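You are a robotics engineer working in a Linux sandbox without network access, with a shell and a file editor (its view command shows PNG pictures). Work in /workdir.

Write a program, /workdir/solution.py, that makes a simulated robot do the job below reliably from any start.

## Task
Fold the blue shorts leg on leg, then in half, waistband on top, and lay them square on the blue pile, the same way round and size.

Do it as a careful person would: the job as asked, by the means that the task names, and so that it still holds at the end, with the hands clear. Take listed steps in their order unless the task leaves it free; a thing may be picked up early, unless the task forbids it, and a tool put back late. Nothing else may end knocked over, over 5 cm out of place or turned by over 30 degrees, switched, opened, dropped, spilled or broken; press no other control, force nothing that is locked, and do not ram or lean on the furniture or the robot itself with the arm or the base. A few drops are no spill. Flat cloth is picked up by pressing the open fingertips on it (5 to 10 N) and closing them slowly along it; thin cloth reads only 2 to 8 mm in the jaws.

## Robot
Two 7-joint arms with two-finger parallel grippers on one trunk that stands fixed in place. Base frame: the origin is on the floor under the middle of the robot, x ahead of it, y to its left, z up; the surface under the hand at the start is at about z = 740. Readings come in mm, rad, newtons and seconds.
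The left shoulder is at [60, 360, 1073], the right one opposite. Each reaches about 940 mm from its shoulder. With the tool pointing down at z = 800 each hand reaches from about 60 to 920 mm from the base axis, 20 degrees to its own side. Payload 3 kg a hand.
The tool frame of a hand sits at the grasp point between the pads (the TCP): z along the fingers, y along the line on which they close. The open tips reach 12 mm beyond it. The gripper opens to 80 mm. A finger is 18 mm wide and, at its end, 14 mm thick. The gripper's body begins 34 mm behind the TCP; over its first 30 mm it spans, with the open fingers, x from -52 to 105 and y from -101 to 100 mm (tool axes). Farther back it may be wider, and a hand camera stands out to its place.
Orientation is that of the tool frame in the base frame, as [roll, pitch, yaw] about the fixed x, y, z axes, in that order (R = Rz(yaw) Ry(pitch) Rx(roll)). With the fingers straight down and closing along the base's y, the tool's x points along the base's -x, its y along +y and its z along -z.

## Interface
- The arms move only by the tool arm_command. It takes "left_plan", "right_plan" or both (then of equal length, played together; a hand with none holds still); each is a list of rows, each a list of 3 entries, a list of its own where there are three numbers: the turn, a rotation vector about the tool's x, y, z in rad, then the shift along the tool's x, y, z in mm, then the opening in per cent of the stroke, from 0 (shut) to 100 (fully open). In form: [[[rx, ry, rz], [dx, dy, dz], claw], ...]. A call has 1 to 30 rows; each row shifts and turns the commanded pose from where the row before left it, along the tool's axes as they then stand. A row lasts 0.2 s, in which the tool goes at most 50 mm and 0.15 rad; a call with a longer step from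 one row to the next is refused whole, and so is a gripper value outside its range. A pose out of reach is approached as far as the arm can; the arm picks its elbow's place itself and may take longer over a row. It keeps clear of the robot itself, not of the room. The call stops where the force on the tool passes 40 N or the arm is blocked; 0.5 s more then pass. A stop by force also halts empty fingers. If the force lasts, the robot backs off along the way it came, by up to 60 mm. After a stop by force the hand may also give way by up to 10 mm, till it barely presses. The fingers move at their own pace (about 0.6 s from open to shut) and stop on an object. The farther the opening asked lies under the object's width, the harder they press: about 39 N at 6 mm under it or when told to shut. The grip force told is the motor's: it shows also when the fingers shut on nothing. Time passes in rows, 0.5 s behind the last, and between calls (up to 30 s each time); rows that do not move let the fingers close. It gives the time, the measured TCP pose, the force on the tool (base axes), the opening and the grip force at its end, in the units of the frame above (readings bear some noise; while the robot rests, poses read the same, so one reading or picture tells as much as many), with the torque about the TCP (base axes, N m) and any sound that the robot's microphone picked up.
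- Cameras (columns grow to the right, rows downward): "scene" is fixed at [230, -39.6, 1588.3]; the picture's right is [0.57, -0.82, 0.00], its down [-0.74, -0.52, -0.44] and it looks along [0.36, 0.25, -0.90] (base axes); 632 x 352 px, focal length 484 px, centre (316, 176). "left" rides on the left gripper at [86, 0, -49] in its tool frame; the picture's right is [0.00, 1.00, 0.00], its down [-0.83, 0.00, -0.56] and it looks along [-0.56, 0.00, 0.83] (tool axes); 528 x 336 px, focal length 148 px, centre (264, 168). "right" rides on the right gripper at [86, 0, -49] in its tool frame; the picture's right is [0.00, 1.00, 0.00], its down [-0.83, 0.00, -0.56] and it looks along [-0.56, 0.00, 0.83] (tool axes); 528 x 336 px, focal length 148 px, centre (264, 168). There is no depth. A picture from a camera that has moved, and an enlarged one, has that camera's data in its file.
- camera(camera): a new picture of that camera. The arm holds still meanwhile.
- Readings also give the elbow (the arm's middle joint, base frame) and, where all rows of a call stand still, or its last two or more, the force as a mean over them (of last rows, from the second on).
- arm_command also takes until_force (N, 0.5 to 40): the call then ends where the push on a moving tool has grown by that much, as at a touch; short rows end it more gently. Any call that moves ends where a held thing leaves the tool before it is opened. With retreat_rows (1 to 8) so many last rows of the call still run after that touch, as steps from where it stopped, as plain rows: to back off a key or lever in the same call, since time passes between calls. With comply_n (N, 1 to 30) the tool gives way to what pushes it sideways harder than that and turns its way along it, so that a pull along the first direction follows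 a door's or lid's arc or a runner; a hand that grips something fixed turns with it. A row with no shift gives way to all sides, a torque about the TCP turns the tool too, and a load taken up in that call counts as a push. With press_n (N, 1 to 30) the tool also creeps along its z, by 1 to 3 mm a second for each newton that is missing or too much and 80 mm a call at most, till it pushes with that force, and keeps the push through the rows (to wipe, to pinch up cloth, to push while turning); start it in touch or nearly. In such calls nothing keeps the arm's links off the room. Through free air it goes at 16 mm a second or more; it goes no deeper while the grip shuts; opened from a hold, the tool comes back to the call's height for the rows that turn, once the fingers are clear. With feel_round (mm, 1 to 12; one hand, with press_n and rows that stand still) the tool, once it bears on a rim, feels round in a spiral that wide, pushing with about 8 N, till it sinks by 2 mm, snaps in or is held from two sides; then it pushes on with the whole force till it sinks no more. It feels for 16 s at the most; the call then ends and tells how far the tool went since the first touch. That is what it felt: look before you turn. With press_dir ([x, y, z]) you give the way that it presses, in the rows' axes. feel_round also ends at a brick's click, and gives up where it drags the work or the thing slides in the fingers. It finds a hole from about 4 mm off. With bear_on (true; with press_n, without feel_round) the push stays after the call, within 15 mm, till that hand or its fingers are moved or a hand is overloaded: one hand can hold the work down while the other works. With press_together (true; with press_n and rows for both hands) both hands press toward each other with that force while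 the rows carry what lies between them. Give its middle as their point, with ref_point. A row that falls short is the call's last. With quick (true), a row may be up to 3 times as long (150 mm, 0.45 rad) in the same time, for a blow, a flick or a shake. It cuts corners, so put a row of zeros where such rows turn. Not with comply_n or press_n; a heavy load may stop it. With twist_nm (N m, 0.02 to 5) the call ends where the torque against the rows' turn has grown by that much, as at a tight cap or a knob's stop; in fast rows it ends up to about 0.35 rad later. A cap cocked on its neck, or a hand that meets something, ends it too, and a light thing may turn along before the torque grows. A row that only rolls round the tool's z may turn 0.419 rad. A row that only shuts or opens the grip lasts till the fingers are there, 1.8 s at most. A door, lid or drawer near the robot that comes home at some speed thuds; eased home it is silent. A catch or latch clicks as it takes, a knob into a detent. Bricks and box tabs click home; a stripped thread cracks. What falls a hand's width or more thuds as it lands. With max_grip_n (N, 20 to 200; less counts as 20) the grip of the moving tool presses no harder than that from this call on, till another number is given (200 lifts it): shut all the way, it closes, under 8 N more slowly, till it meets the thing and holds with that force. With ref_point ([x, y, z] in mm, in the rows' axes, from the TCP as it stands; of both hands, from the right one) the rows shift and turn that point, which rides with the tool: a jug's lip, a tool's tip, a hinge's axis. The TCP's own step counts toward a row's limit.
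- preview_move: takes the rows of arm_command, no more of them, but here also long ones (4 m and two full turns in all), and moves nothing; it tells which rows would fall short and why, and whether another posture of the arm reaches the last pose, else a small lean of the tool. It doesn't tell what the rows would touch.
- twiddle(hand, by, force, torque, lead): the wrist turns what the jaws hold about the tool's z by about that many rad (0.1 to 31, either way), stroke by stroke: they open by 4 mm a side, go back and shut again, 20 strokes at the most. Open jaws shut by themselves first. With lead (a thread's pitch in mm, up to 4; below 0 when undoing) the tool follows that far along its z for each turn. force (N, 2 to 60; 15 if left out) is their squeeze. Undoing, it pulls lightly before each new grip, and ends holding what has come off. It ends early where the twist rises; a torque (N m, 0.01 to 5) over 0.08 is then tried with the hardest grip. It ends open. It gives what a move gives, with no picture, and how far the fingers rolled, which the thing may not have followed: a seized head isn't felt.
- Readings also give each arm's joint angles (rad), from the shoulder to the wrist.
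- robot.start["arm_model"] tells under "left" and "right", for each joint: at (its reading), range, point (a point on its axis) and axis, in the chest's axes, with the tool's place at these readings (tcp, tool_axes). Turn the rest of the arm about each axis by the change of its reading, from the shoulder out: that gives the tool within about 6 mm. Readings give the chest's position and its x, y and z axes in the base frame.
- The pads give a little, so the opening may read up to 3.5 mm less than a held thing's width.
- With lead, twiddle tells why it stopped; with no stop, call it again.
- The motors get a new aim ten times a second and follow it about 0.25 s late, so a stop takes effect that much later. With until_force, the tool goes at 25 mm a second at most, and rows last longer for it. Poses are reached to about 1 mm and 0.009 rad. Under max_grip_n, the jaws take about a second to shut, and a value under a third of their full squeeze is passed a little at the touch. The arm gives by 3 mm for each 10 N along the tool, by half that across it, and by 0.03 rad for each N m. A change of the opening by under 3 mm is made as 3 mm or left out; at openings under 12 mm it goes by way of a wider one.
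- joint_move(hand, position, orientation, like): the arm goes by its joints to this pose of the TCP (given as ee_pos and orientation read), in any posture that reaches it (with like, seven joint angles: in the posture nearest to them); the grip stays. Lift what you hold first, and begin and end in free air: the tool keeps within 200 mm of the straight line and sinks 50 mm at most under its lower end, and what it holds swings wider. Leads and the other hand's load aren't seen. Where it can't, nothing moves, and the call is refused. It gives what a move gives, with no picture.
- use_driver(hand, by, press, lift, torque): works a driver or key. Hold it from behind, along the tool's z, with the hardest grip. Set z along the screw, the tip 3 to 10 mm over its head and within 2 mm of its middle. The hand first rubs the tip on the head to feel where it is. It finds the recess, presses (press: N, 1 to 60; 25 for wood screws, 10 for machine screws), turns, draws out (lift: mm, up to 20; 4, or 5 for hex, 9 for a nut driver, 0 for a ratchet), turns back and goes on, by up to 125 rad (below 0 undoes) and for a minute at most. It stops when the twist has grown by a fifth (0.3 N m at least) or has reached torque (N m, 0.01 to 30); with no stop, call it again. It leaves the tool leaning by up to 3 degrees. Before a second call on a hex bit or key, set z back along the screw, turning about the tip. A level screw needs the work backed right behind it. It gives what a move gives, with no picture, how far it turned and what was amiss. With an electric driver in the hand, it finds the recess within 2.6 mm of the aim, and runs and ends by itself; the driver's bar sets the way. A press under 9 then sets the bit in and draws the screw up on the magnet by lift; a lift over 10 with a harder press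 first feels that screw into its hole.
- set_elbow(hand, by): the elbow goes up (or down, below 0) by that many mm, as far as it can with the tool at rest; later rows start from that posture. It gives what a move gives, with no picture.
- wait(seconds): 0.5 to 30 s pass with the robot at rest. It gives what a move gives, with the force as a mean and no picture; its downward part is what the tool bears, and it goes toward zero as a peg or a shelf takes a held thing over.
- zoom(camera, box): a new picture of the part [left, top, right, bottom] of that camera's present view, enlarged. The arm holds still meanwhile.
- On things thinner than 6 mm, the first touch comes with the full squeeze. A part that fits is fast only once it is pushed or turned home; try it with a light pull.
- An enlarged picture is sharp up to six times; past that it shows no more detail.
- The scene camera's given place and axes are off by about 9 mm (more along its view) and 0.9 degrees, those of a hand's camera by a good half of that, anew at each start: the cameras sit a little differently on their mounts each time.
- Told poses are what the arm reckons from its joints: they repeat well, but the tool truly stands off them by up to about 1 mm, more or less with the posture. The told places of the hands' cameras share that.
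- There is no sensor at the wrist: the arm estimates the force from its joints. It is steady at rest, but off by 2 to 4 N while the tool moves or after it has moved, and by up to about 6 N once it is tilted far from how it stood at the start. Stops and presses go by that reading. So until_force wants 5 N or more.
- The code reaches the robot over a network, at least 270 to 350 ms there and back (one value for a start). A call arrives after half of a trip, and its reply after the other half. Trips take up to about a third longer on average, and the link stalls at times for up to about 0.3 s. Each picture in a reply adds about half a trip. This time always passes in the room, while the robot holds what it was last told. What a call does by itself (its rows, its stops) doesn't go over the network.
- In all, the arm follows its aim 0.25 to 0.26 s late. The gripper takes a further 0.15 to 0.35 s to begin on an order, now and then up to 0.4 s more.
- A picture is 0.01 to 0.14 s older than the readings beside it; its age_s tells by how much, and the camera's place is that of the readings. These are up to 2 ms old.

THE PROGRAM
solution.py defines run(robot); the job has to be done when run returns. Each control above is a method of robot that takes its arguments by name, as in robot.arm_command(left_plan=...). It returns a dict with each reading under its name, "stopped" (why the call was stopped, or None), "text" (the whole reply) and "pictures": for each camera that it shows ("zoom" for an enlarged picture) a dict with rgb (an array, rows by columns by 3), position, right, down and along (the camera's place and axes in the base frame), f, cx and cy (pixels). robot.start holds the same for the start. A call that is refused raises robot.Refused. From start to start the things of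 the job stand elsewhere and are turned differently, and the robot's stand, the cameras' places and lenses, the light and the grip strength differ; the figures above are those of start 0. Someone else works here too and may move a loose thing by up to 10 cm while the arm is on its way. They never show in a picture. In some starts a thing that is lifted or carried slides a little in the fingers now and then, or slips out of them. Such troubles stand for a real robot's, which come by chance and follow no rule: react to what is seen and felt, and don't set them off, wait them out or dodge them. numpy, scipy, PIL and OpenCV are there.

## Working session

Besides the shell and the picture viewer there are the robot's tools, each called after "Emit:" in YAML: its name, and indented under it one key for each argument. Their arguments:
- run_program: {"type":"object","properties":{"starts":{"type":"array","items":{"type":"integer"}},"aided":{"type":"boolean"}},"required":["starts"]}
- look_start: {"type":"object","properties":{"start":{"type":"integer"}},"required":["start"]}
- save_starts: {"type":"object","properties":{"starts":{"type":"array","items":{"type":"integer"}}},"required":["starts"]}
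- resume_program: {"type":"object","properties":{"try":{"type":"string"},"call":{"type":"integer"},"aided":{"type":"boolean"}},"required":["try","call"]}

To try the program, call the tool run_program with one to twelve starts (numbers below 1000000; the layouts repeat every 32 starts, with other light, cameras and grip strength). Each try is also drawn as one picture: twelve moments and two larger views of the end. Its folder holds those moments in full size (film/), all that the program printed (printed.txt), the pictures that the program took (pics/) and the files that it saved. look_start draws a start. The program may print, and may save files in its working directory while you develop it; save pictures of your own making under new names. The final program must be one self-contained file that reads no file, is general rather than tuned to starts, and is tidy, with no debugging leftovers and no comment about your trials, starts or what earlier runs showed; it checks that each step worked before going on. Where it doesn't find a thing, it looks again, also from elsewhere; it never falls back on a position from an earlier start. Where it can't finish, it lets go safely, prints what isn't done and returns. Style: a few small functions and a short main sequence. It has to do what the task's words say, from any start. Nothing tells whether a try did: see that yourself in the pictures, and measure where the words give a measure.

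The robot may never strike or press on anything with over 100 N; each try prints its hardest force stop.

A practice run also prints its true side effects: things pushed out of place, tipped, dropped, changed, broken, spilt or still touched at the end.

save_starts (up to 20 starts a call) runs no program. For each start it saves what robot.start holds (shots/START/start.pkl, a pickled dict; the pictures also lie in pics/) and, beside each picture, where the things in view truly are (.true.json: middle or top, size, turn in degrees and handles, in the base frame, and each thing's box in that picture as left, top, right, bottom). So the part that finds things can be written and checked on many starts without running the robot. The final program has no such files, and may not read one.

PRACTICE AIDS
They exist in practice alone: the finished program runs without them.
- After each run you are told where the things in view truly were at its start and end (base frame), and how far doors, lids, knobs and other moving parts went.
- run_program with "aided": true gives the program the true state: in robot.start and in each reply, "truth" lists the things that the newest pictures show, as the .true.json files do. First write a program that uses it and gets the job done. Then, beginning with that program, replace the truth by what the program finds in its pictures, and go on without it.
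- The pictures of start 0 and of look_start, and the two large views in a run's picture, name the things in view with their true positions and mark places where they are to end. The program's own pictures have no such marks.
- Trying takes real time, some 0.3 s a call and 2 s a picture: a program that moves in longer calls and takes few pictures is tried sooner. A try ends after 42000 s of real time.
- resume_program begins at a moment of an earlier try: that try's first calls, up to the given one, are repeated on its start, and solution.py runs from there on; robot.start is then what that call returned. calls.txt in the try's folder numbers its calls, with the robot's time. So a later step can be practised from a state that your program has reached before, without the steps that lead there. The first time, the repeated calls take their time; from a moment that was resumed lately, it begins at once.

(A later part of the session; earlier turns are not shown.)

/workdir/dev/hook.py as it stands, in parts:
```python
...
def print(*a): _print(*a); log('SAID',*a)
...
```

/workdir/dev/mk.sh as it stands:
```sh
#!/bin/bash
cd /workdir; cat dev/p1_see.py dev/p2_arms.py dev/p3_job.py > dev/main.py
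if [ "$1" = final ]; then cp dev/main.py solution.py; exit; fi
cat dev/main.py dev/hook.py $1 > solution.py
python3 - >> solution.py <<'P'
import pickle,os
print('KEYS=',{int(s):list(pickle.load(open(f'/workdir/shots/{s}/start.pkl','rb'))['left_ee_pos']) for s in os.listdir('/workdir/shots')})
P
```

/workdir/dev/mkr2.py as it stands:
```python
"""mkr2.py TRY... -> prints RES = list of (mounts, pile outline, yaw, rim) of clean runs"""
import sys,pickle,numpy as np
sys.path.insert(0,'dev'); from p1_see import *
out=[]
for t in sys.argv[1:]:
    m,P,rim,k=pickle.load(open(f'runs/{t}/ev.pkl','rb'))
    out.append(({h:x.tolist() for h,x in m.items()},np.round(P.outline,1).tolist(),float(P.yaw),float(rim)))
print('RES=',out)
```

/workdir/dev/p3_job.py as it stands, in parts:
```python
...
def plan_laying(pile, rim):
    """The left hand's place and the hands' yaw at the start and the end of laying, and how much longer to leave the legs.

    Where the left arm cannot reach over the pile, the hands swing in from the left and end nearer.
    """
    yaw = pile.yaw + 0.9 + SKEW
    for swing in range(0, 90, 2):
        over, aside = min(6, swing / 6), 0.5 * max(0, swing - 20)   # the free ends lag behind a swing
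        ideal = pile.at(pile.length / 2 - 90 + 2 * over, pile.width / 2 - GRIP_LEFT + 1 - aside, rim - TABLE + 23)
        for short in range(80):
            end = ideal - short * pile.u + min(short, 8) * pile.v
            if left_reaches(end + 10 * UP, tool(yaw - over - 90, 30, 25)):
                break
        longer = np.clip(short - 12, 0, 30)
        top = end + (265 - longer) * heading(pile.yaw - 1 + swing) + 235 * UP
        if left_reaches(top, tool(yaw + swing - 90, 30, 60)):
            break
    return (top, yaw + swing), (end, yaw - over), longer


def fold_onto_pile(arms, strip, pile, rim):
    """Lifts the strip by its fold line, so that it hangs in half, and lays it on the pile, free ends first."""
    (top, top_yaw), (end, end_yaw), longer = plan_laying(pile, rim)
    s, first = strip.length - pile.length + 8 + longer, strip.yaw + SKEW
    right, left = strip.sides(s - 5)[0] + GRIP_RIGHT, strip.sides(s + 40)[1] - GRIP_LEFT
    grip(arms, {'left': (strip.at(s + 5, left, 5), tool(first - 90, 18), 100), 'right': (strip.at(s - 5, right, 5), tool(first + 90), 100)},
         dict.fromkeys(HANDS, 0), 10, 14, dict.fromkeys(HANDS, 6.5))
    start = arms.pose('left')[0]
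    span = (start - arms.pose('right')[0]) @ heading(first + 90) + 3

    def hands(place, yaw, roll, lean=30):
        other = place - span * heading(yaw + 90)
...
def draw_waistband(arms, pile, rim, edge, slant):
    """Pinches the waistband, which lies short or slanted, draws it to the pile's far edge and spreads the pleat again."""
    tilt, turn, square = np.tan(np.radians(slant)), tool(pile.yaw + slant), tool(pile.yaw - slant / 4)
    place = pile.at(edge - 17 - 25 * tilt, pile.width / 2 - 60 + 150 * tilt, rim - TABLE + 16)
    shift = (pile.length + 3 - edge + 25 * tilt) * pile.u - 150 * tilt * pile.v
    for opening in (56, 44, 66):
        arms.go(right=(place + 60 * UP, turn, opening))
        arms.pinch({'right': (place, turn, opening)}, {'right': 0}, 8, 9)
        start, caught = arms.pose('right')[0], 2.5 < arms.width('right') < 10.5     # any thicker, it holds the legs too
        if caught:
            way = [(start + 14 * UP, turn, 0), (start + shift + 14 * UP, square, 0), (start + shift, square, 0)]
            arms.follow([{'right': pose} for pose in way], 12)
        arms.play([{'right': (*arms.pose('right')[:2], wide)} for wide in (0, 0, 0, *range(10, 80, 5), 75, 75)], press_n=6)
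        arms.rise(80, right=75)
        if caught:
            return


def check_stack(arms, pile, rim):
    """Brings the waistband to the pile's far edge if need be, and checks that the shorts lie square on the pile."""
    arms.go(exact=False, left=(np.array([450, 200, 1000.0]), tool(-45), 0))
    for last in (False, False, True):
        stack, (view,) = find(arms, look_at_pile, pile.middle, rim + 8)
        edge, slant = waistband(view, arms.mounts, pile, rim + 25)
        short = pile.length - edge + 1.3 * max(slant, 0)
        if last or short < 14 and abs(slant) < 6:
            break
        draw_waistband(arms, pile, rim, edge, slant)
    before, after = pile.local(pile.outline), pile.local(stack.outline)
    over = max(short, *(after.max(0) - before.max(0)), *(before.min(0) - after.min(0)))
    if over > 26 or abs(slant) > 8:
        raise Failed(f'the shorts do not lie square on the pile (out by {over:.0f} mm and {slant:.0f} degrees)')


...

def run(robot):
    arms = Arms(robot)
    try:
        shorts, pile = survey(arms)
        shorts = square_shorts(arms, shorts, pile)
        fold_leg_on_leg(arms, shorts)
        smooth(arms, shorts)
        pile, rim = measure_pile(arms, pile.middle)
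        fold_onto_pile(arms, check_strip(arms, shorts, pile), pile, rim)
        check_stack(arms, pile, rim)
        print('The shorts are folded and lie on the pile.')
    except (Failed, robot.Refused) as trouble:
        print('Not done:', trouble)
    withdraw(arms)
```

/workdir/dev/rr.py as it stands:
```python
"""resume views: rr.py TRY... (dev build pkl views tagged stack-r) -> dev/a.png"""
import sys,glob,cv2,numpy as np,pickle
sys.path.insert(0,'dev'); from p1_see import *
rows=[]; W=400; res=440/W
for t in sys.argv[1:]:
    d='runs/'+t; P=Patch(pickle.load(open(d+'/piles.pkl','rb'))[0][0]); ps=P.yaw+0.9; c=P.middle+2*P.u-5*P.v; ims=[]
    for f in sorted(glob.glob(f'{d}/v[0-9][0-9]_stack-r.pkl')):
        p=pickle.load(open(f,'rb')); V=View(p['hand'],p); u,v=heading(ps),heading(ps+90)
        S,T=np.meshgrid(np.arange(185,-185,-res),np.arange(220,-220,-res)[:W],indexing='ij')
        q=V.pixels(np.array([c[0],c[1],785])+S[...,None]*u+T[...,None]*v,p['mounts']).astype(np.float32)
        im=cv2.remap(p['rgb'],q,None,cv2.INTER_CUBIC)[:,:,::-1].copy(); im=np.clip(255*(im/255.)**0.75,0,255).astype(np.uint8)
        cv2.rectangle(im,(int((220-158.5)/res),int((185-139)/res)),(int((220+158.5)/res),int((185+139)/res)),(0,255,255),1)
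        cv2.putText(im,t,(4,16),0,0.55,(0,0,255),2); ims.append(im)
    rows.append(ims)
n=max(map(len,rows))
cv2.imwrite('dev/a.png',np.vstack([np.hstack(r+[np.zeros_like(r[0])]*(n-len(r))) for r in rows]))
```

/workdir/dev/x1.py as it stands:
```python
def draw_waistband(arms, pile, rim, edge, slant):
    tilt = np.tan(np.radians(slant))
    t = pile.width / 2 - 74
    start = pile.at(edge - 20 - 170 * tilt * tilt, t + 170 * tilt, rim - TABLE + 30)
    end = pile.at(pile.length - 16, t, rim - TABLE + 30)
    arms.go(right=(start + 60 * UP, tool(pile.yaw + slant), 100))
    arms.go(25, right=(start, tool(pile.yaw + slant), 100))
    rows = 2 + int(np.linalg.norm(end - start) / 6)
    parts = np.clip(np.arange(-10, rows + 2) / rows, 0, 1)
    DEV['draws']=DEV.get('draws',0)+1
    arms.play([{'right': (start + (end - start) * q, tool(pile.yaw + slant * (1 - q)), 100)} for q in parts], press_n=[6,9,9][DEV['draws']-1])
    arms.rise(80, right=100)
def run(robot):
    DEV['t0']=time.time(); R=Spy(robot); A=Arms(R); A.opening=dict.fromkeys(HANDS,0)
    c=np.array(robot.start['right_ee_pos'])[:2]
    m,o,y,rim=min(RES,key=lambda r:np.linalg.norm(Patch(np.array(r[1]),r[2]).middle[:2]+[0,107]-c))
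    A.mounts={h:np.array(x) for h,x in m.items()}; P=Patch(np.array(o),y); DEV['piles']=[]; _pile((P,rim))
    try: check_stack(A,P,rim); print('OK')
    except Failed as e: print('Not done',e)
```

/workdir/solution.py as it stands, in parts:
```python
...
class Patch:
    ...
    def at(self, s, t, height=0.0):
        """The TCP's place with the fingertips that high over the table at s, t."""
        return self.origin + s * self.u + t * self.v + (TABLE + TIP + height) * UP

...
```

View /workdir/dev/b.png

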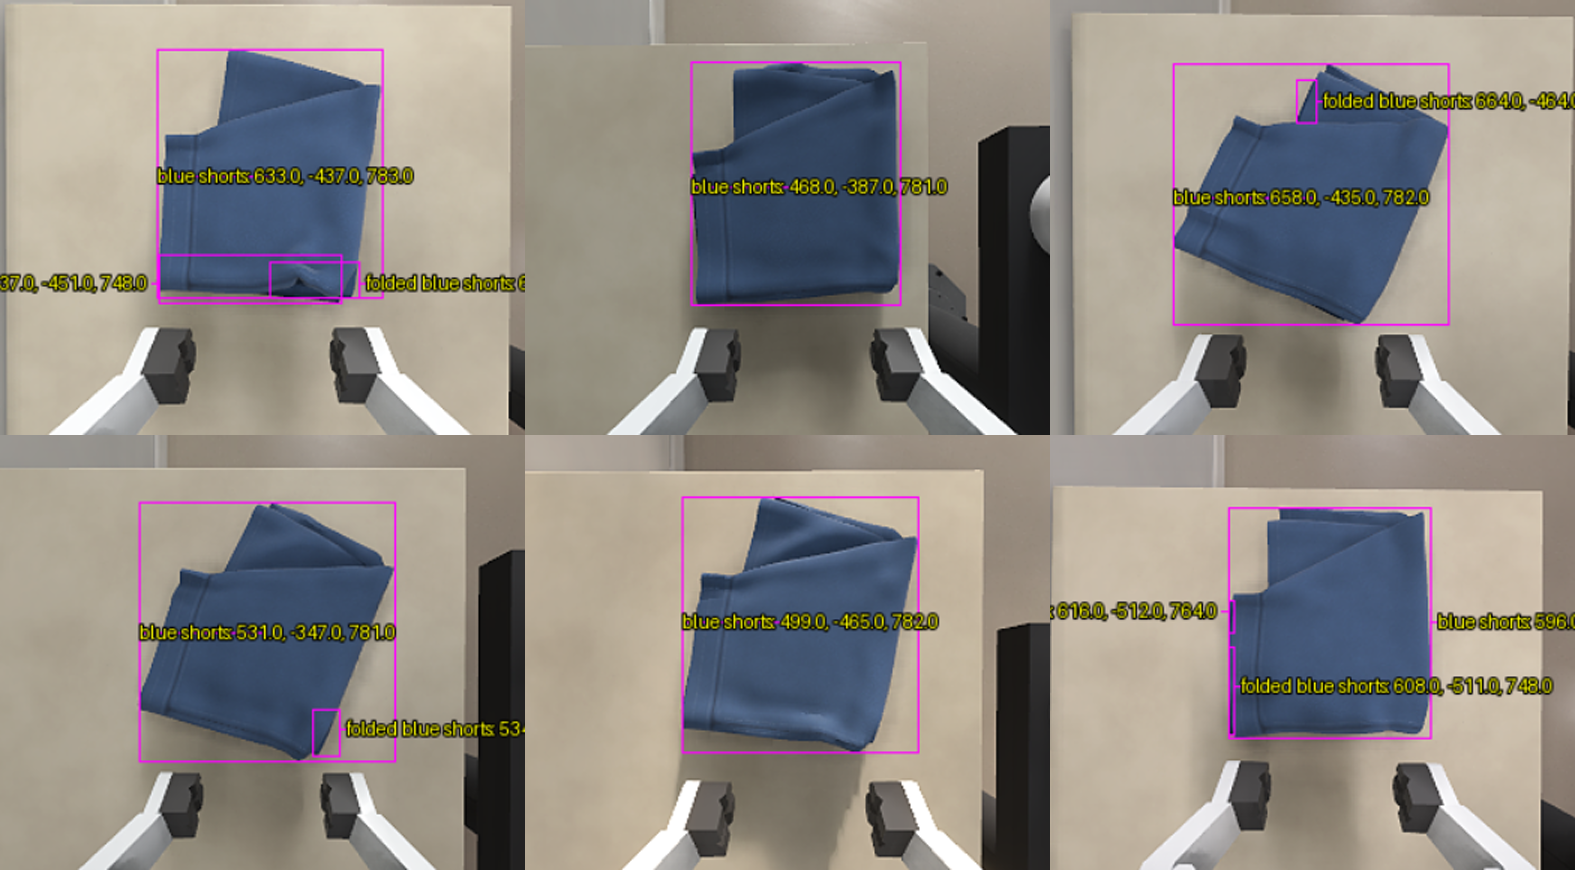

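Emit:
run_program:
  starts: [193,196,197,199,200,203,210,215,216,219,220,221]

```text
start 193: the program ran to its end; ended at 154 s after 67 calls; force stops 0; side effects: none; picture: runs/030_start193/film.png
truly, at the start (base frame, mm): blue shorts middle [581.0, 129.0, 743.0], its own corners (two of the hem, then the upper outer ends) [[345.0, 448.0, 746.0], [341.0, -186.0, 746.0], [821.0, -71.0, 747.0], [823.0, 322.0, 751.0]], the middle of its top edge [823.0, 128.0, 742.0], 100% lying open; folded blue shorts middle [628.0, -415.0, 764.0], turned -90.0 degrees; folded blue shorts middle [619.0, -416.0, 748.0], turned -93.0 degrees
truly, at the end (base frame, mm): blue shorts middle [624.0, -393.0, 782.0], its own corners (two of the hem, then the upper outer ends) [[671.0, -548.0, 773.0], [686.0, -568.0, 773.0], [779.0, -447.0, 772.0], [770.0, -456.0, 794.0]], the middle of its top edge [784.0, -273.0, 793.0], 31% lying open; folded blue shorts middle [628.0, -415.0, 764.0], turned -90.0 degrees; folded blue shorts middle [619.0, -416.0, 748.0], turned -93.0 degrees
The shorts are folded and lie on the pile.

start 196: the program ran to its end; ended at 159 s after 67 calls; force stops 0; side effects: none; picture: runs/030_start196/film.png
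truly, at the start (base frame, mm): blue shorts middle [578.0, 70.0, 743.0], its own corners (two of the hem, then the upper outer ends) [[340.0, 387.0, 746.0], [340.0, -247.0, 746.0], [820.0, -128.0, 747.0], [819.0, 265.0, 751.0]], the middle of its top edge [820.0, 70.0, 742.0], 100% lying open; folded blue shorts middle [509.0, -457.0, 764.0], turned -77.0 degrees; folded blue shorts middle [503.0, -452.0, 748.0], turned -80.0 degrees
truly, at the end (base frame, mm): blue shorts middle [496.0, -441.0, 781.0], its own corners (two of the hem, then the upper outer ends) [[573.0, -594.0, 774.0], [606.0, -605.0, 782.0], [650.0, -438.0, 774.0], [644.0, -472.0, 789.0]], the middle of its top edge [606.0, -284.0, 795.0], 32% lying open; folded blue shorts middle [509.0, -457.0, 764.0], turned -77.0 degrees; folded blue shorts middle [503.0, -452.0, 748.0], turned -80.0 degrees
The shorts are folded and lie on the pile.

start 197: the program ran to its end; ended at 146 s after 67 calls; force stops 0; side effects: none; picture: runs/030_start197/film.png
truly, at the start (base frame, mm): blue shorts middle [578.0, 70.0, 743.0], its own corners (two of the hem, then the upper outer ends) [[340.0, 387.0, 746.0], [340.0, -247.0, 746.0], [820.0, -128.0, 747.0], [819.0, 265.0, 751.0]], the middle of its top edge [820.0, 70.0, 742.0], 100% lying open; folded blue shorts middle [552.0, -482.0, 764.0], turned -85.0 degrees; folded blue shorts middle [545.0, -481.0, 748.0], turned -87.0 degrees
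truly, at the end (base frame, mm): blue shorts middle [540.0, -462.0, 782.0], its own corners (two of the hem, then the upper outer ends) [[619.0, -617.0, 773.0], [628.0, -628.0, 785.0], [701.0, -502.0, 775.0], [684.0, -499.0, 804.0]], the middle of its top edge [678.0, -320.0, 796.0], 31% lying open; folded blue shorts middle [552.0, -482.0, 764.0], turned -85.0 degrees; folded blue shorts middle [545.0, -481.0, 748.0], turned -87.0 degrees
The shorts are folded and lie on the pile.

start 199: the program ran to its end; ended at 147 s after 67 calls; force stops 0; side effects: none; picture: runs/030_start199/film.png
truly, at the start (base frame, mm): blue shorts middle [578.0, 70.0, 743.0], its own corners (two of the hem, then the upper outer ends) [[340.0, 387.0, 746.0], [340.0, -247.0, 746.0], [820.0, -128.0, 747.0], [819.0, 265.0, 751.0]], the middle of its top edge [820.0, 70.0, 742.0], 100% lying open
truly, at the end (base frame, mm): blue shorts middle [613.0, -466.0, 782.0], its own corners (two of the hem, then the upper outer ends) [[713.0, -618.0, 773.0], [720.0, -616.0, 787.0], [771.0, -476.0, 774.0], [768.0, -505.0, 789.0]], the middle of its top edge [738.0, -316.0, 796.0], 31% lying open; folded blue shorts middle [625.0, -482.0, 764.0], turned -77.0 degrees; folded blue shorts middle [619.0, -476.0, 748.0], turned -79.0 degrees
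The shorts are folded and lie on the pile.

start 200: the program ran to its end; ended at 149 s after 68 calls; force stops 0; side effects: none; picture: runs/030_start200/film.png
truly, at the start (base frame, mm): blue shorts middle [532.0, 130.0, 743.0], its own corners (two of the hem, then the upper outer ends) [[267.0, 425.0, 746.0], [323.0, -207.0, 746.0], [790.0, -46.0, 747.0], [755.0, 345.0, 751.0]], the middle of its top edge [773.0, 151.0, 742.0], 100% lying open; folded blue shorts middle [461.0, -464.0, 764.0], turned -87.0 degrees; folded blue shorts middle [454.0, -465.0, 748.0], turned -90.0 degrees
truly, at the end (base frame, mm): blue shorts middle [450.0, -441.0, 781.0], its own corners (two of the hem, then the upper outer ends) [[505.0, -588.0, 773.0], [526.0, -615.0, 789.0], [604.0, -473.0, 776.0], [587.0, -506.0, 788.0]], the middle of its top edge [593.0, -315.0, 796.0], 31% lying open; folded blue shorts middle [461.0, -464.0, 764.0], turned -87.0 degrees; folded blue shorts middle [454.0, -465.0, 748.0], turned -90.0 degrees
The shorts are folded and lie on the pile.

start 203: the program ran to its end; ended at 179 s after 73 calls; force stops 0; side effects: none; picture: runs/030_start203/film.png
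truly, at the start (base frame, mm): blue shorts middle [578.0, 70.0, 743.0], its own corners (two of the hem, then the upper outer ends) [[340.0, 387.0, 746.0], [340.0, -247.0, 746.0], [820.0, -128.0, 747.0], [819.0, 265.0, 751.0]], the middle of its top edge [820.0, 70.0, 742.0], 100% lying open; folded blue shorts middle [509.0, -480.0, 764.0], turned -94.0 degrees; folded blue shorts middle [501.0, -475.0, 748.0], turned -97.0 degrees
truly, at the end (base frame, mm): blue shorts middle [502.0, -458.0, 781.0], its own corners (two of the hem, then the upper outer ends) [[556.0, -638.0, 767.0], [575.0, -626.0, 777.0], [644.0, -514.0, 774.0], [631.0, -544.0, 788.0]], the middle of its top edge [660.0, -355.0, 795.0], 32% lying open; folded blue shorts middle [509.0, -480.0, 764.0], turned -94.0 degrees; folded blue shorts middle [501.0, -475.0, 748.0], turned -97.0 degrees
The shorts are folded and lie on the pile.

start 210: the program ran to its end; ended at 156 s after 67 calls; force stops 0; side effects: none; picture: runs/030_start210/film.png
truly, at the start (base frame, mm): blue shorts middle [578.0, 70.0, 743.0], its own corners (two of the hem, then the upper outer ends) [[340.0, 387.0, 746.0], [340.0, -247.0, 746.0], [820.0, -128.0, 747.0], [819.0, 265.0, 751.0]], the middle of its top edge [820.0, 70.0, 742.0], 100% lying open; folded blue shorts middle [524.0, -467.0, 764.0], turned -71.0 degrees; folded blue shorts middle [512.0, -458.0, 748.0], turned -74.0 degrees
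truly, at the end (base frame, mm): blue shorts middle [507.0, -448.0, 782.0], its own corners (two of the hem, then the upper outer ends) [[616.0, -595.0, 773.0], [635.0, -593.0, 793.0], [656.0, -420.0, 773.0], [663.0, -450.0, 785.0]], the middle of its top edge [592.0, -270.0, 787.0], 32% lying open; folded blue shorts middle [524.0, -467.0, 764.0], turned -71.0 degrees; folded blue shorts middle [512.0, -458.0, 748.0], turned -74.0 degrees
The shorts are folded and lie on the pile.

start 215: the program ran to its end; ended at 150 s after 68 calls; force stops 0; side effects: none; picture: runs/030_start215/film.png
truly, at the start (base frame, mm): blue shorts middle [550.0, 116.0, 743.0], its own corners (two of the hem, then the upper outer ends) [[338.0, 451.0, 746.0], [288.0, -181.0, 746.0], [775.0, -100.0, 747.0], [805.0, 291.0, 751.0]], the middle of its top edge [791.0, 97.0, 742.0], 100% lying open; folded blue shorts middle [577.0, -479.0, 764.0], turned -84.0 degrees; folded blue shorts middle [570.0, -478.0, 748.0], turned -87.0 degrees
truly, at the end (base frame, mm): blue shorts middle [570.0, -452.0, 782.0], its own corners (two of the hem, then the upper outer ends) [[613.0, -597.0, 773.0], [663.0, -619.0, 769.0], [719.0, -471.0, 773.0], [718.0, -493.0, 787.0]], the middle of its top edge [691.0, -300.0, 789.0], 31% lying open; folded blue shorts middle [577.0, -479.0, 764.0], turned -84.0 degrees; folded blue shorts middle [570.0, -478.0, 748.0], turned -87.0 degrees
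The shorts are folded and lie on the pile.

start 216: the program ran to its end; ended at 147 s after 67 calls; force stops 0; side effects: none; picture: runs/030_start216/film.png
truly, at the start (base frame, mm): blue shorts middle [578.0, 70.0, 743.0], its own corners (two of the hem, then the upper outer ends) [[340.0, 387.0, 746.0], [340.0, -247.0, 746.0], [820.0, -128.0, 747.0], [819.0, 265.0, 751.0]], the middle of its top edge [820.0, 70.0, 742.0], 100% lying open; folded blue shorts middle [525.0, -444.0, 764.0], turned -100.0 degrees; folded blue shorts middle [521.0, -435.0, 748.0], turned -102.0 degrees
truly, at the end (base frame, mm): blue shorts middle [513.0, -420.0, 781.0], its own corners (two of the hem, then the upper outer ends) [[546.0, -612.0, 769.0], [551.0, -612.0, 780.0], [646.0, -488.0, 774.0], [642.0, -510.0, 788.0]], the middle of its top edge [679.0, -321.0, 794.0], 31% lying open; folded blue shorts middle [525.0, -444.0, 764.0], turned -100.0 degrees; folded blue shorts middle [521.0, -435.0, 748.0], turned -102.0 degrees
The shorts are folded and lie on the pile.

start 219: the program ran to its end; ended at 149 s after 67 calls; force stops 0; side effects: none; picture: runs/030_start219/film.png
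truly, at the start (base frame, mm): blue shorts middle [578.0, 70.0, 743.0], its own corners (two of the hem, then the upper outer ends) [[340.0, 387.0, 746.0], [340.0, -247.0, 746.0], [820.0, -128.0, 747.0], [819.0, 265.0, 751.0]], the middle of its top edge [820.0, 70.0, 742.0], 100% lying open; folded blue shorts middle [528.0, -431.0, 764.0], turned -90.0 degrees; folded blue shorts middle [519.0, -432.0, 748.0], turned -93.0 degrees
truly, at the end (base frame, mm): blue shorts middle [521.0, -413.0, 782.0], its own corners (two of the hem, then the upper outer ends) [[560.0, -576.0, 773.0], [592.0, -583.0, 776.0], [678.0, -448.0, 773.0], [659.0, -479.0, 790.0]], the middle of its top edge [673.0, -292.0, 795.0], 32% lying open; folded blue shorts middle [528.0, -431.0, 764.0], turned -90.0 degrees; folded blue shorts middle [519.0, -432.0, 748.0], turned -93.0 degrees
The shorts are folded and lie on the pile.

start 220: the program ran to its end; ended at 177 s after 73 calls; force stops 0; side effects: none; picture: runs/030_start220/film.png
truly, at the start (base frame, mm): blue shorts middle [578.0, 70.0, 743.0], its own corners (two of the hem, then the upper outer ends) [[340.0, 387.0, 746.0], [340.0, -247.0, 746.0], [820.0, -128.0, 747.0], [819.0, 265.0, 751.0]], the middle of its top edge [820.0, 70.0, 742.0], 100% lying open; folded blue shorts middle [661.0, -451.0, 764.0], turned -93.0 degrees; folded blue shorts middle [652.0, -447.0, 748.0], turned -96.0 degrees
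truly, at the end (base frame, mm): blue shorts middle [648.0, -436.0, 781.0], its own corners (two of the hem, then the upper outer ends) [[707.0, -621.0, 765.0], [727.0, -605.0, 774.0], [788.0, -478.0, 774.0], [777.0, -514.0, 788.0]], the middle of its top edge [794.0, -325.0, 790.0], 31% lying open; folded blue shorts middle [661.0, -451.0, 764.0], turned -93.0 degrees; folded blue shorts middle [652.0, -447.0, 748.0], turned -96.0 degrees
The shorts are folded and lie on the pile.

start 221: the program ran to its end; ended at 153 s after 67 calls; force stops 0; side effects: none; picture: runs/030_start221/film.png
truly, at the start (base frame, mm): blue shorts middle [578.0, 70.0, 743.0], its own corners (two of the hem, then the upper outer ends) [[340.0, 387.0, 746.0], [340.0, -247.0, 746.0], [820.0, -128.0, 747.0], [819.0, 265.0, 751.0]], the middle of its top edge [820.0, 70.0, 742.0], 100% lying open
truly, at the end (base frame, mm): blue shorts middle [578.0, -444.0, 782.0], its own corners (two of the hem, then the upper outer ends) [[671.0, -585.0, 773.0], [685.0, -601.0, 783.0], [741.0, -460.0, 773.0], [734.0, -468.0, 796.0]], the middle of its top edge [699.0, -282.0, 790.0], 31% lying open; folded blue shorts middle [587.0, -466.0, 764.0], turned -77.0 degrees; folded blue shorts middle [581.0, -460.0, 748.0], turned -79.0 degrees
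The shorts are folded and lie on the pile.
```

```bash
cd /workdir; R=$(ls runs | tail -1 | cut -c1-3); echo $R; python3 dev/ev.py $R 4 - all | sort -n
```

```text
030
193 087_right.png rim 764 L 270 W 304 edge 284 slant -4 outline s -6..298 t -160..148
196 087_right.png rim 767 L 267 W 301 edge 264 slant 0 outline s -6..274 t -175..155
197 086_right.png rim 761 L 269 W 303 edge 268 slant -3 outline s -8..283 t -165..154
199 087_right.png rim 767 L 268 W 302 edge 277 slant -4 outline s -9..289 t -164..156
200 087_right.png rim 767 L 265 W 299 edge 264 slant -3 outline s -8..274 t -168..154
203 093_right.png rim 764 L 270 W 304 edge 272 slant -4 outline s -10..283 t -163..150
210 086_right.png rim 766 L 268 W 302 edge 268 slant 4 outline s -5..277 t -171..157
215 088_right.png rim 763 L 267 W 301 edge 269 slant 5 outline s -1..278 t -157..157
216 087_right.png rim 764 L 269 W 303 edge 264 slant -1 outline s -13..273 t -171..153
219 087_right.png rim 762 L 271 W 305 edge 276 slant -4 outline s -10..288 t -173..153
220 094_right.png rim 763 L 271 W 305 edge 261 slant 0 outline s -13..271 t -170..148
221 087_right.png rim 765 L 269 W 303 edge 279 slant -2 outline s -1..289 t -166..155
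```

View /workdir/dev/a.png

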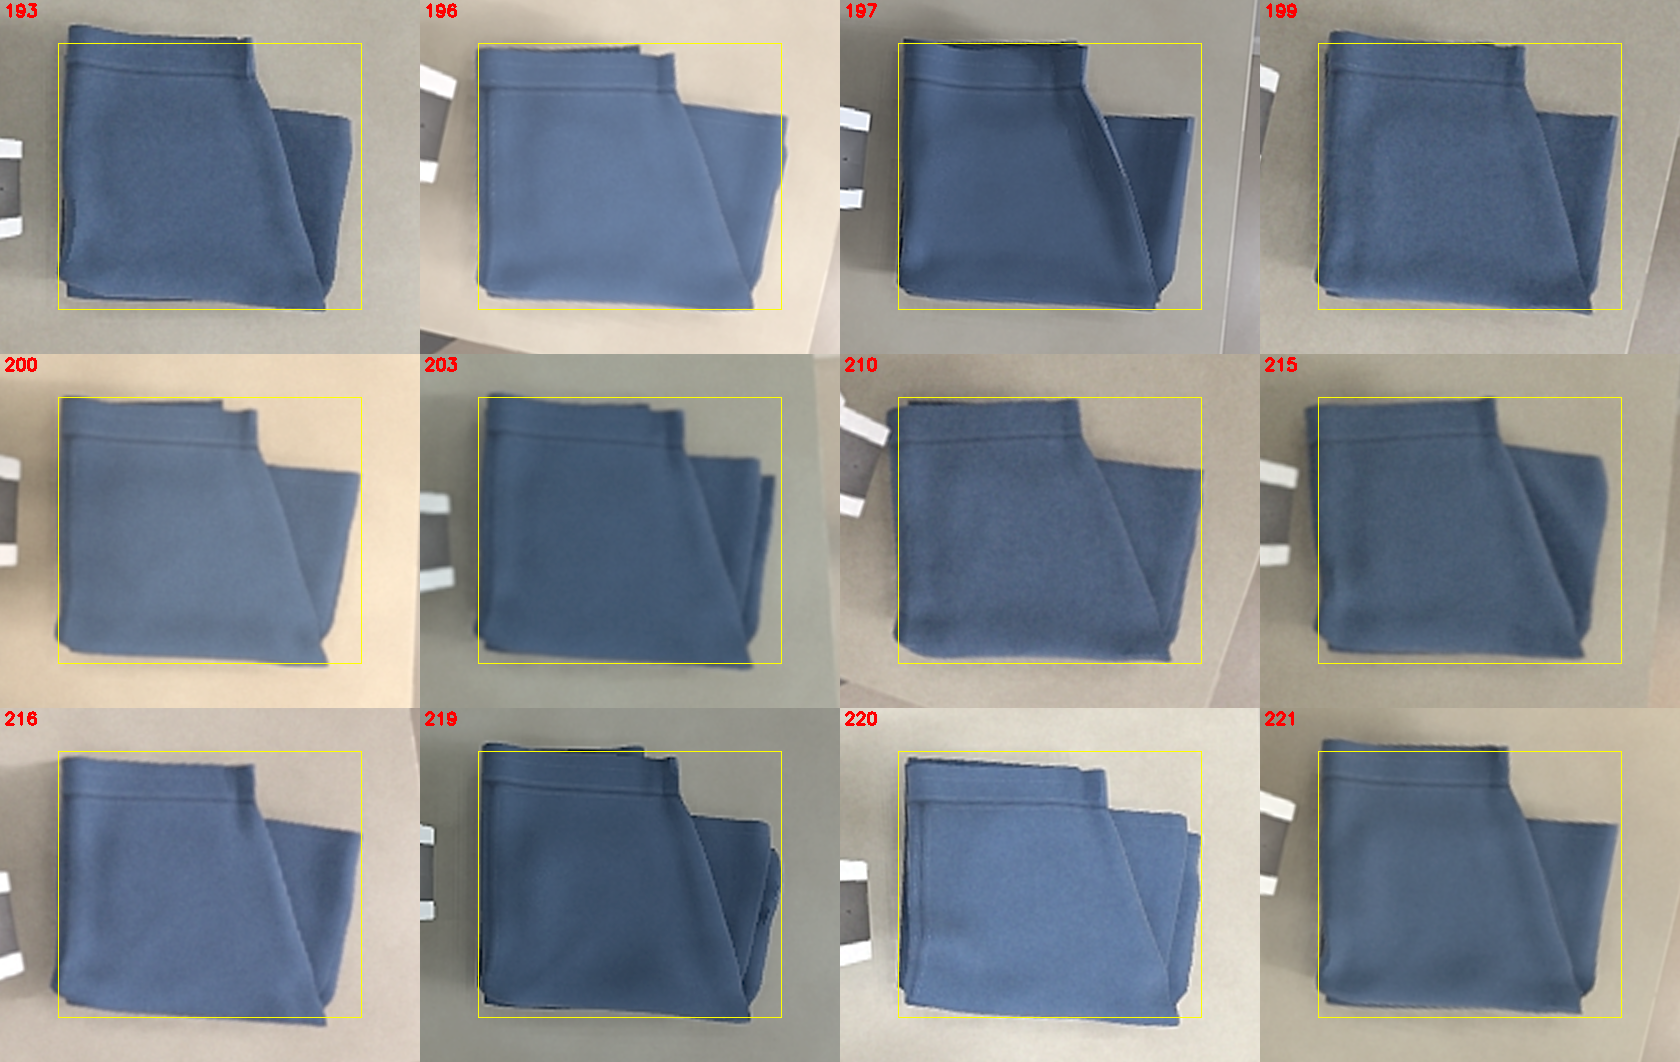

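```bash
cd /workdir; cat > dev/t30.py <<'E'
import numpy as np
D={193:((628,-415,-90),(671,-548),(686,-568),(779,-447),(770,-456),(784,-273)),196:((509,-457,-77),(573,-594),(606,-605),(650,-438),(644,-472),(606,-284)),197:((552,-482,-85),(619,-617),(628,-628),(701,-502),(684,-499),(678,-320)),199:((625,-482,-77),(713,-618),(720,-616),(771,-476),(768,-505),(738,-316)),200:((461,-464,-87),(505,-588),(526,-615),(604,-473),(587,-506),(593,-315)),203:((509,-480,-94),(556,-638),(575,-626),(644,-514),(631,-544),(660,-355)),210:((524,-467,-71),(616,-595),(635,-593),(656,-420),(663,-450),(592,-270)),215:((577,-479,-84),(613,-597),(663,-619),(719,-471),(718,-493),(691,-300)),216:((525,-444,-100),(546,-612),(551,-612),(646,-488),(642,-510),(679,-321)),219:((528,-431,-90),(560,-576),(592,-583),(678,-448),(659,-479),(673,-292)),220:((661,-451,-93),(707,-621),(727,-605),(788,-478),(777,-514),(794,-325)),221:((587,-466,-77),(671,-585),(685,-601),(741,-460),(734,-468),(699,-282))}
for k,v in D.items():
    x,y,a=v[0]; a=np.radians(a+90); u=np.array([np.cos(a),np.sin(a)]); w=np.array([-u[1],u[0]])
    print(k,k%32,' '.join('(%4.0f,%4.0f)'%((np.array(p)-[x,y])@u,(np.array(p)-[x,y])@w) for p in v[1:]))
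E
python3 dev/t30.py; for s in 193 203 220 200 215; do echo $s; awk '{printf "%s:%s%s ",$1,$2,($4=="arm_command"?"":substr($4,1,1))}' runs/030_start$s/calls.txt | cut -d' ' -f15-; echo; done;  for s in 180 182; do echo $s; awk '{printf "%s:%s%s ",$1,$2,($4=="arm_command"?"":substr($4,1,1))}' runs/029_start$s/calls.txt | cut -d' ' -f15-; echo; done
```

```text
193 1 (  43,-133) (  58,-153) ( 151, -32) ( 142, -41) ( 156, 142)
196 4 (  32,-148) (  61,-166) ( 142, -13) ( 128, -45) ( 133, 147)
197 5 (  55,-140) (  63,-152) ( 147, -33) ( 130, -28) ( 140, 150)
199 7 (  55,-152) (  62,-152) ( 144, -27) ( 134, -55) ( 147, 136)
200 8 (  37,-126) (  57,-154) ( 142, -16) ( 124, -49) ( 140, 142)
203 11 (  58,-154) (  76,-141) ( 137, -25) ( 126, -55) ( 142, 135)
210 18 (  45,-151) (  64,-155) ( 140,   1) ( 137, -29) ( 128, 164)
215 23 (  23,-121) (  71,-148) ( 142,  -7) ( 139, -29) ( 132, 166)
216 24 (  50,-162) (  55,-161) ( 127, -22) ( 127, -45) ( 130, 148)
219 27 (  32,-145) (  64,-152) ( 150, -17) ( 131, -48) ( 145, 139)
220 28 (  55,-167) (  74,-150) ( 128, -20) ( 119, -57) ( 126, 133)
221 29 (  55,-135) (  65,-154) ( 151, -29) ( 143, -35) ( 151, 154)
193
15:20.7c 16:23.4 17:24.9 18:28.3 19:30.3 20:33.5 21:33.9c 22:34.4c 23:37.9 24:41.7 25:43.4 26:47.9 27:54.8 28:58.5 29:60.9 30:64.3 31:66.5 32:67.0c 33:70.4 34:72.6 35:74.8 36:78.1 37:80.3 38:82.9 39:86.7 40:88.0 41:90.6 42:94.4 43:95.8 44:98.5 45:101.3 46:103.3 47:105.2 48:107.5 49:107.8c 50:110.0 51:110.4c 52:112.9 53:113.3c 54:113.8c 55:116.5 56:118.0 57:128.0 58:131.4 59:136.2 60:140.8 61:143.4 62:144.4 63:145.9 64:148.9 65:151.3 66:151.8c 67:153.8 

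203
15:20.6c 16:23.3 17:24.7 18:28.1 19:29.3 20:31.8 21:32.1c 22:32.6c 23:36.0 24:39.7 25:41.3 26:45.8 27:52.6 28:56.2 29:58.5 30:61.8 31:64.0 32:64.3c 33:67.8 34:69.9 35:72.0 36:75.2 37:76.7 38:78.5 39:81.5 40:82.7 41:84.2 42:86.6j 43:90.2 44:94.0 45:95.2 46:97.3 47:99.9 48:101.1 49:103.1 50:105.7 51:106.0c 52:108.2 53:108.5c 54:111.1 55:111.4c 56:111.9c 57:115.1 58:116.7 59:131.9 60:134.5 61:135.5 62:136.6 63:150.8 64:154.8 65:159.4 66:164.1 67:167.3 68:168.3 69:170.5 70:174.1 71:176.3 72:176.6c 73:178.6 

220
15:21.5c 16:24.1 17:25.7 18:29.1 19:30.4 20:32.8 21:33.2c 22:33.7c 23:37.0 24:40.8 25:43.0 26:47.4 27:54.4 28:58.0 29:60.2 30:63.5 31:65.8 32:66.1c 33:69.0 34:71.1 35:73.2 36:76.7 37:77.7 38:78.8 39:81.7j 40:84.7 41:87.7 42:89.0 43:91.3 44:95.1 45:96.3 46:98.9 47:102.3 48:103.7 49:105.7 50:108.7 51:109.0c 52:111.2 53:111.5c 54:114.2 55:114.5c 56:115.0c 57:118.1 58:120.3 59:134.3 60:137.1 61:138.1 62:139.2 63:149.8 64:153.8 65:158.8 66:163.8 67:166.2 68:167.3 69:168.7 70:171.9 71:174.5 72:174.8c 73:176.8 

200
15:20.1c 16:22.7 17:24.1 18:27.3 19:28.6 20:31.0 21:31.3c 22:31.8c 23:35.1 24:38.8 25:41.2 26:45.6 27:52.4 28:56.1 29:58.3 30:61.6 31:64.6 32:64.9c 33:67.6 34:69.6 35:72.3 36:75.4 37:76.9 38:78.8 39:81.8 40:83.8 41:86.3 42:89.4 43:91.4 44:93.5 45:96.1 46:97.4 47:99.3 48:102.3 49:102.6c 50:104.7 51:105.0c 52:107.7 53:108.0c 54:108.4c 55:111.6 56:113.1 57:120.0 58:122.2 59:125.5 60:130.8 61:135.4 62:137.8 63:138.8 64:140.9 65:144.4 66:146.6 67:146.8c 68:148.8 

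215
15:20.3c 16:22.8 17:24.2 18:27.5 19:28.7 20:31.1 21:31.4c 22:31.9c 23:35.2 24:38.4 25:39.9 26:44.4 27:51.2 28:54.9 29:57.4 30:60.6 31:62.9 32:63.2c 33:65.8 34:67.9 35:69.9 36:74.3 37:75.3 38:77.0 39:80.0 40:81.2 41:83.7 42:87.5 43:88.7 44:90.6 45:93.4 46:94.6 47:96.5 48:98.9 49:99.2c 50:101.3 51:101.7c 52:104.2 53:104.5c 54:105.0c 55:107.4 56:108.8 57:115.0 58:121.5 59:124.8 60:130.2 61:135.6 62:138.7 63:139.7 64:141.4 65:144.8 66:147.5 67:147.9c 68:149.9 

180
15:21.4c 16:24.0 17:25.6 18:30.3 19:31.6 20:34.0 21:34.4c 22:34.9c 23:38.5 24:41.5 25:43.1 26:47.6 27:54.5 28:58.2 29:60.5 30:63.8 31:66.0 32:66.4c 33:70.0 34:72.2 35:75.2 36:77.0 37:79.0 38:80.3 39:83.3 40:84.6 41:87.2 42:91.0 43:92.3 44:93.9 45:96.6j 46:99.3 47:101.9 48:103.2 49:105.2 50:107.8 51:108.1c 52:110.4 53:110.8c 54:113.3 55:113.6c 56:114.2c 57:116.8 58:118.3 59:133.8 60:137.2 61:141.8 62:146.7 63:149.2 64:150.2 65:151.7 66:155.0 67:158.0 68:158.4c 69:160.5 

182
15:21.7c 16:24.4 17:25.9 18:29.4 19:30.6 20:33.1 21:33.5c 22:34.0c 23:37.3 24:40.5 25:42.0 26:46.5 27:53.5 28:57.1 29:59.4 30:62.9 31:65.2 32:65.6c 33:68.5 34:70.5 35:73.0 36:76.4 37:78.1 38:79.9 39:82.9 40:84.3 41:85.9 42:88.4j 43:91.9 44:95.3 45:96.6 46:98.6 47:101.3 48:102.6 49:104.6 50:107.1 51:107.5c 52:109.6 53:110.0c 54:112.6 55:113.0c 56:113.5c 57:116.1 58:117.6 59:130.4 60:133.7 61:138.4 62:143.3 63:145.8 64:146.8 65:148.6 66:152.2 67:154.8 68:155.1c 69:158.8 70:160.2 71:166.5 72:168.6 73:173.6 74:174.9 75:178.4 76:178.7c 77:180.8 
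```

```bash
cd /workdir; cp dev/p3_job.py dev/old/p3_job_030.py; cp solution.py dev/old/solution_030.py; python3 - <<'E'
s=open('dev/p3_job.py').read()
s=s.replace("which lies short or slanted, draws it","which lies off or slanted, draws it")
s=s.replace("place = pile.at(edge - 17 - 25 * tilt,","place = pile.at(min(edge - 25 * tilt, pile.length) - 17,")
s=s.replace("""        short = pile.length - edge + 1.3 * max(slant, 0)
        if last or short < 14 and abs(slant) < 6:""","""        off = abs(pile.length + 1 - edge) + 1.3 * abs(slant)
        if last or off < 15 and abs(slant) < 6:""").replace("over = max(short, ","over = max(off, ")
open('dev/p3_job.py','w').write(s)
x=open('dev/x1.py').read(); open('dev/x3.py','w').write(x[x.index('def run(robot)'):])
E
diff dev/old/p3_job_030.py dev/p3_job.py; python3 dev/mkr2.py 030_start193 > dev/_r.py; cat dev/_r.py dev/x3.py > dev/_x.py; dev/mk.sh dev/_x.py
```

```text
202c202
<     """Pinches the waistband, which lies short or slanted, draws it to the pile's far edge and spreads the pleat again."""
---
>     """Pinches the waistband, which lies off or slanted, draws it to the pile's far edge and spreads the pleat again."""
204c204
<     place = pile.at(edge - 17 - 25 * tilt, pile.width / 2 - 60 + 150 * tilt, rim - TABLE + 16)
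---
>     place = pile.at(min(edge - 25 * tilt, pile.length) - 17, pile.width / 2 - 60 + 150 * tilt, rim - TABLE + 16)
225,226c225,226
<         short = pile.length - edge + 1.3 * max(slant, 0)
<         if last or short < 14 and abs(slant) < 6:
---
>         off = abs(pile.length + 1 - edge) + 1.3 * abs(slant)
>         if last or off < 15 and abs(slant) < 6:
230c230
<     over = max(short, *(after.max(0) - before.max(0)), *(before.min(0) - after.min(0)))
---
>     over = max(off, *(after.max(0) - before.max(0)), *(before.min(0) - after.min(0)))
```

Emit:
resume_program:
  try: "030_start193"
  call: 66
  aided: true

```text
start 193: the program ran to its end; ended at 179 s after 11 calls; force stops 0; side effects: none; picture: runs/031_start193/film.png
truly, at the start (base frame, mm): blue shorts middle [581.0, 129.0, 743.0], its own corners (two of the hem, then the upper outer ends) [[345.0, 448.0, 746.0], [341.0, -186.0, 746.0], [821.0, -71.0, 747.0], [823.0, 322.0, 751.0]], the middle of its top edge [823.0, 128.0, 742.0], 100% lying open; folded blue shorts middle [628.0, -415.0, 764.0], turned -90.0 degrees; folded blue shorts middle [619.0, -416.0, 748.0], turned -93.0 degrees
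truly, at the end (base frame, mm): blue shorts middle [624.0, -391.0, 781.0], its own corners (two of the hem, then the upper outer ends) [[671.0, -548.0, 773.0], [686.0, -568.0, 773.0], [780.0, -447.0, 772.0], [770.0, -433.0, 800.0]], the middle of its top edge [780.0, -266.0, 790.0], 31% lying open; folded blue shorts middle [628.0, -415.0, 764.0], turned -90.0 degrees; folded blue shorts middle [619.0, -416.0, 748.0], turned -93.0 degrees
OK
```

```bash
cd /workdir; dev/mk.sh final; cut -c1-200 runs/031*/log.txt | sed 's/| \[4[45][09], 200[^|]*//'; python3 dev/rr.py 031_start193
```

```text
PILE o[492, -407] yaw -1.0 size [270, 304] rim 763.8 
    1 stack  | [627, -292, 1051] F[0, 3, 2] w0.0 
    2 stack  | [627, -291, 1051] F[0, 3, 2] w0.0 
PILE o[493, -405] yaw -3.0 size [285, 310] rim 771.8 ([-7, -3], 0.0, [628.0, -415.0, 764.0])
OVER far,left [26, -4] near,right [4, 6] ([[182, -138, 773], [197, -157, 773], [288, -35, 772], [279, -44, 794], [290, 139, 793]], 815.0)
BAND 284.0 -4.0
    4 stack  | [746, -332, 852] F[0, 1, 2] w45.2 
    5 stack  | [746, -330, 802] F[0, 1, 0] w45.2 
    6 stack {'press_n': 8} | [747, -330, 791] F[-1, 0, 8] w4.6 
PINCH {'right': 4.6}
    7 stack  | [734, -319, 791] F[-1, 0, 7] w4.6 
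    8 stack {'press_n': 6} | [734, -319, 791] F[-1, 3, 6] w59.3 
    9 stack  | [733, -319, 868] F[0, 1, 0] w60.0 
    10 stack  | [628, -291, 1051] F[0, 2, 1] w0.0 
PILE o[494, -408] yaw -1.75 size [283, 313] rim 771.8 ([-8, -3], 0.0, [628.0, -415.0, 764.0])
OVER far,left [17, 0] near,right [0, 8] ([[182, -138, 773], [197, -157, 773], [289, -35, 772], [279, -21, 800], [286, 146, 790]], 811.0)
BAND 279.0 1.0
SAID OK
```

View /workdir/dev/a.png

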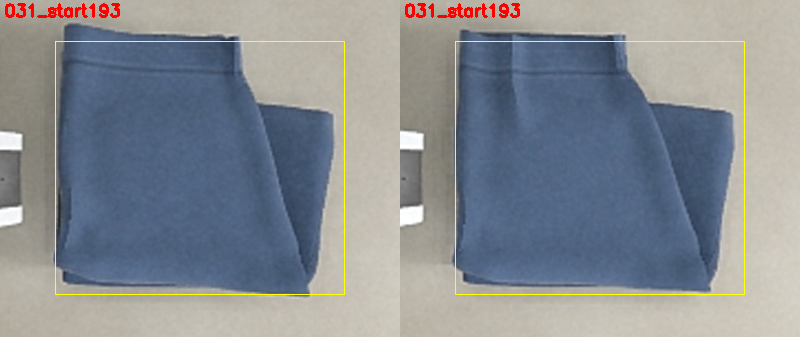

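```bash
cd /workdir; sed -i 's/strip.length - pile.length + 8 + longer/strip.length - pile.length + 11 + longer/; s/GRIP_LEFT + 1 - aside/GRIP_LEFT + 2 - aside/' dev/p3_job.py; dev/mk.sh final; diff dev/old/solution_030.py solution.py | grep '^>' | cut -c1-170; python3 -c "import solution"; python3 -m pyflakes solution.py 2>&1 | head; grep -nE 'open\(|pickle|truth|DEV' solution.py
```

```text
>         ideal = pile.at(pile.length / 2 - 90 + 2 * over, pile.width / 2 - GRIP_LEFT + 2 - aside, rim - TABLE + 23)
>     s, first = strip.length - pile.length + 11 + longer, strip.yaw + SKEW
>     """Pinches the waistband, which lies off or slanted, draws it to the pile's far edge and spreads the pleat again."""
>     place = pile.at(min(edge - 25 * tilt, pile.length) - 17, pile.width / 2 - 60 + 150 * tilt, rim - TABLE + 16)
>         off = abs(pile.length + 1 - edge) + 1.3 * abs(slant)
>         if last or off < 15 and abs(slant) < 6:
>     over = max(off, *(after.max(0) - before.max(0)), *(before.min(0) - after.min(0)))
python3.13: No module named pyflakes
```

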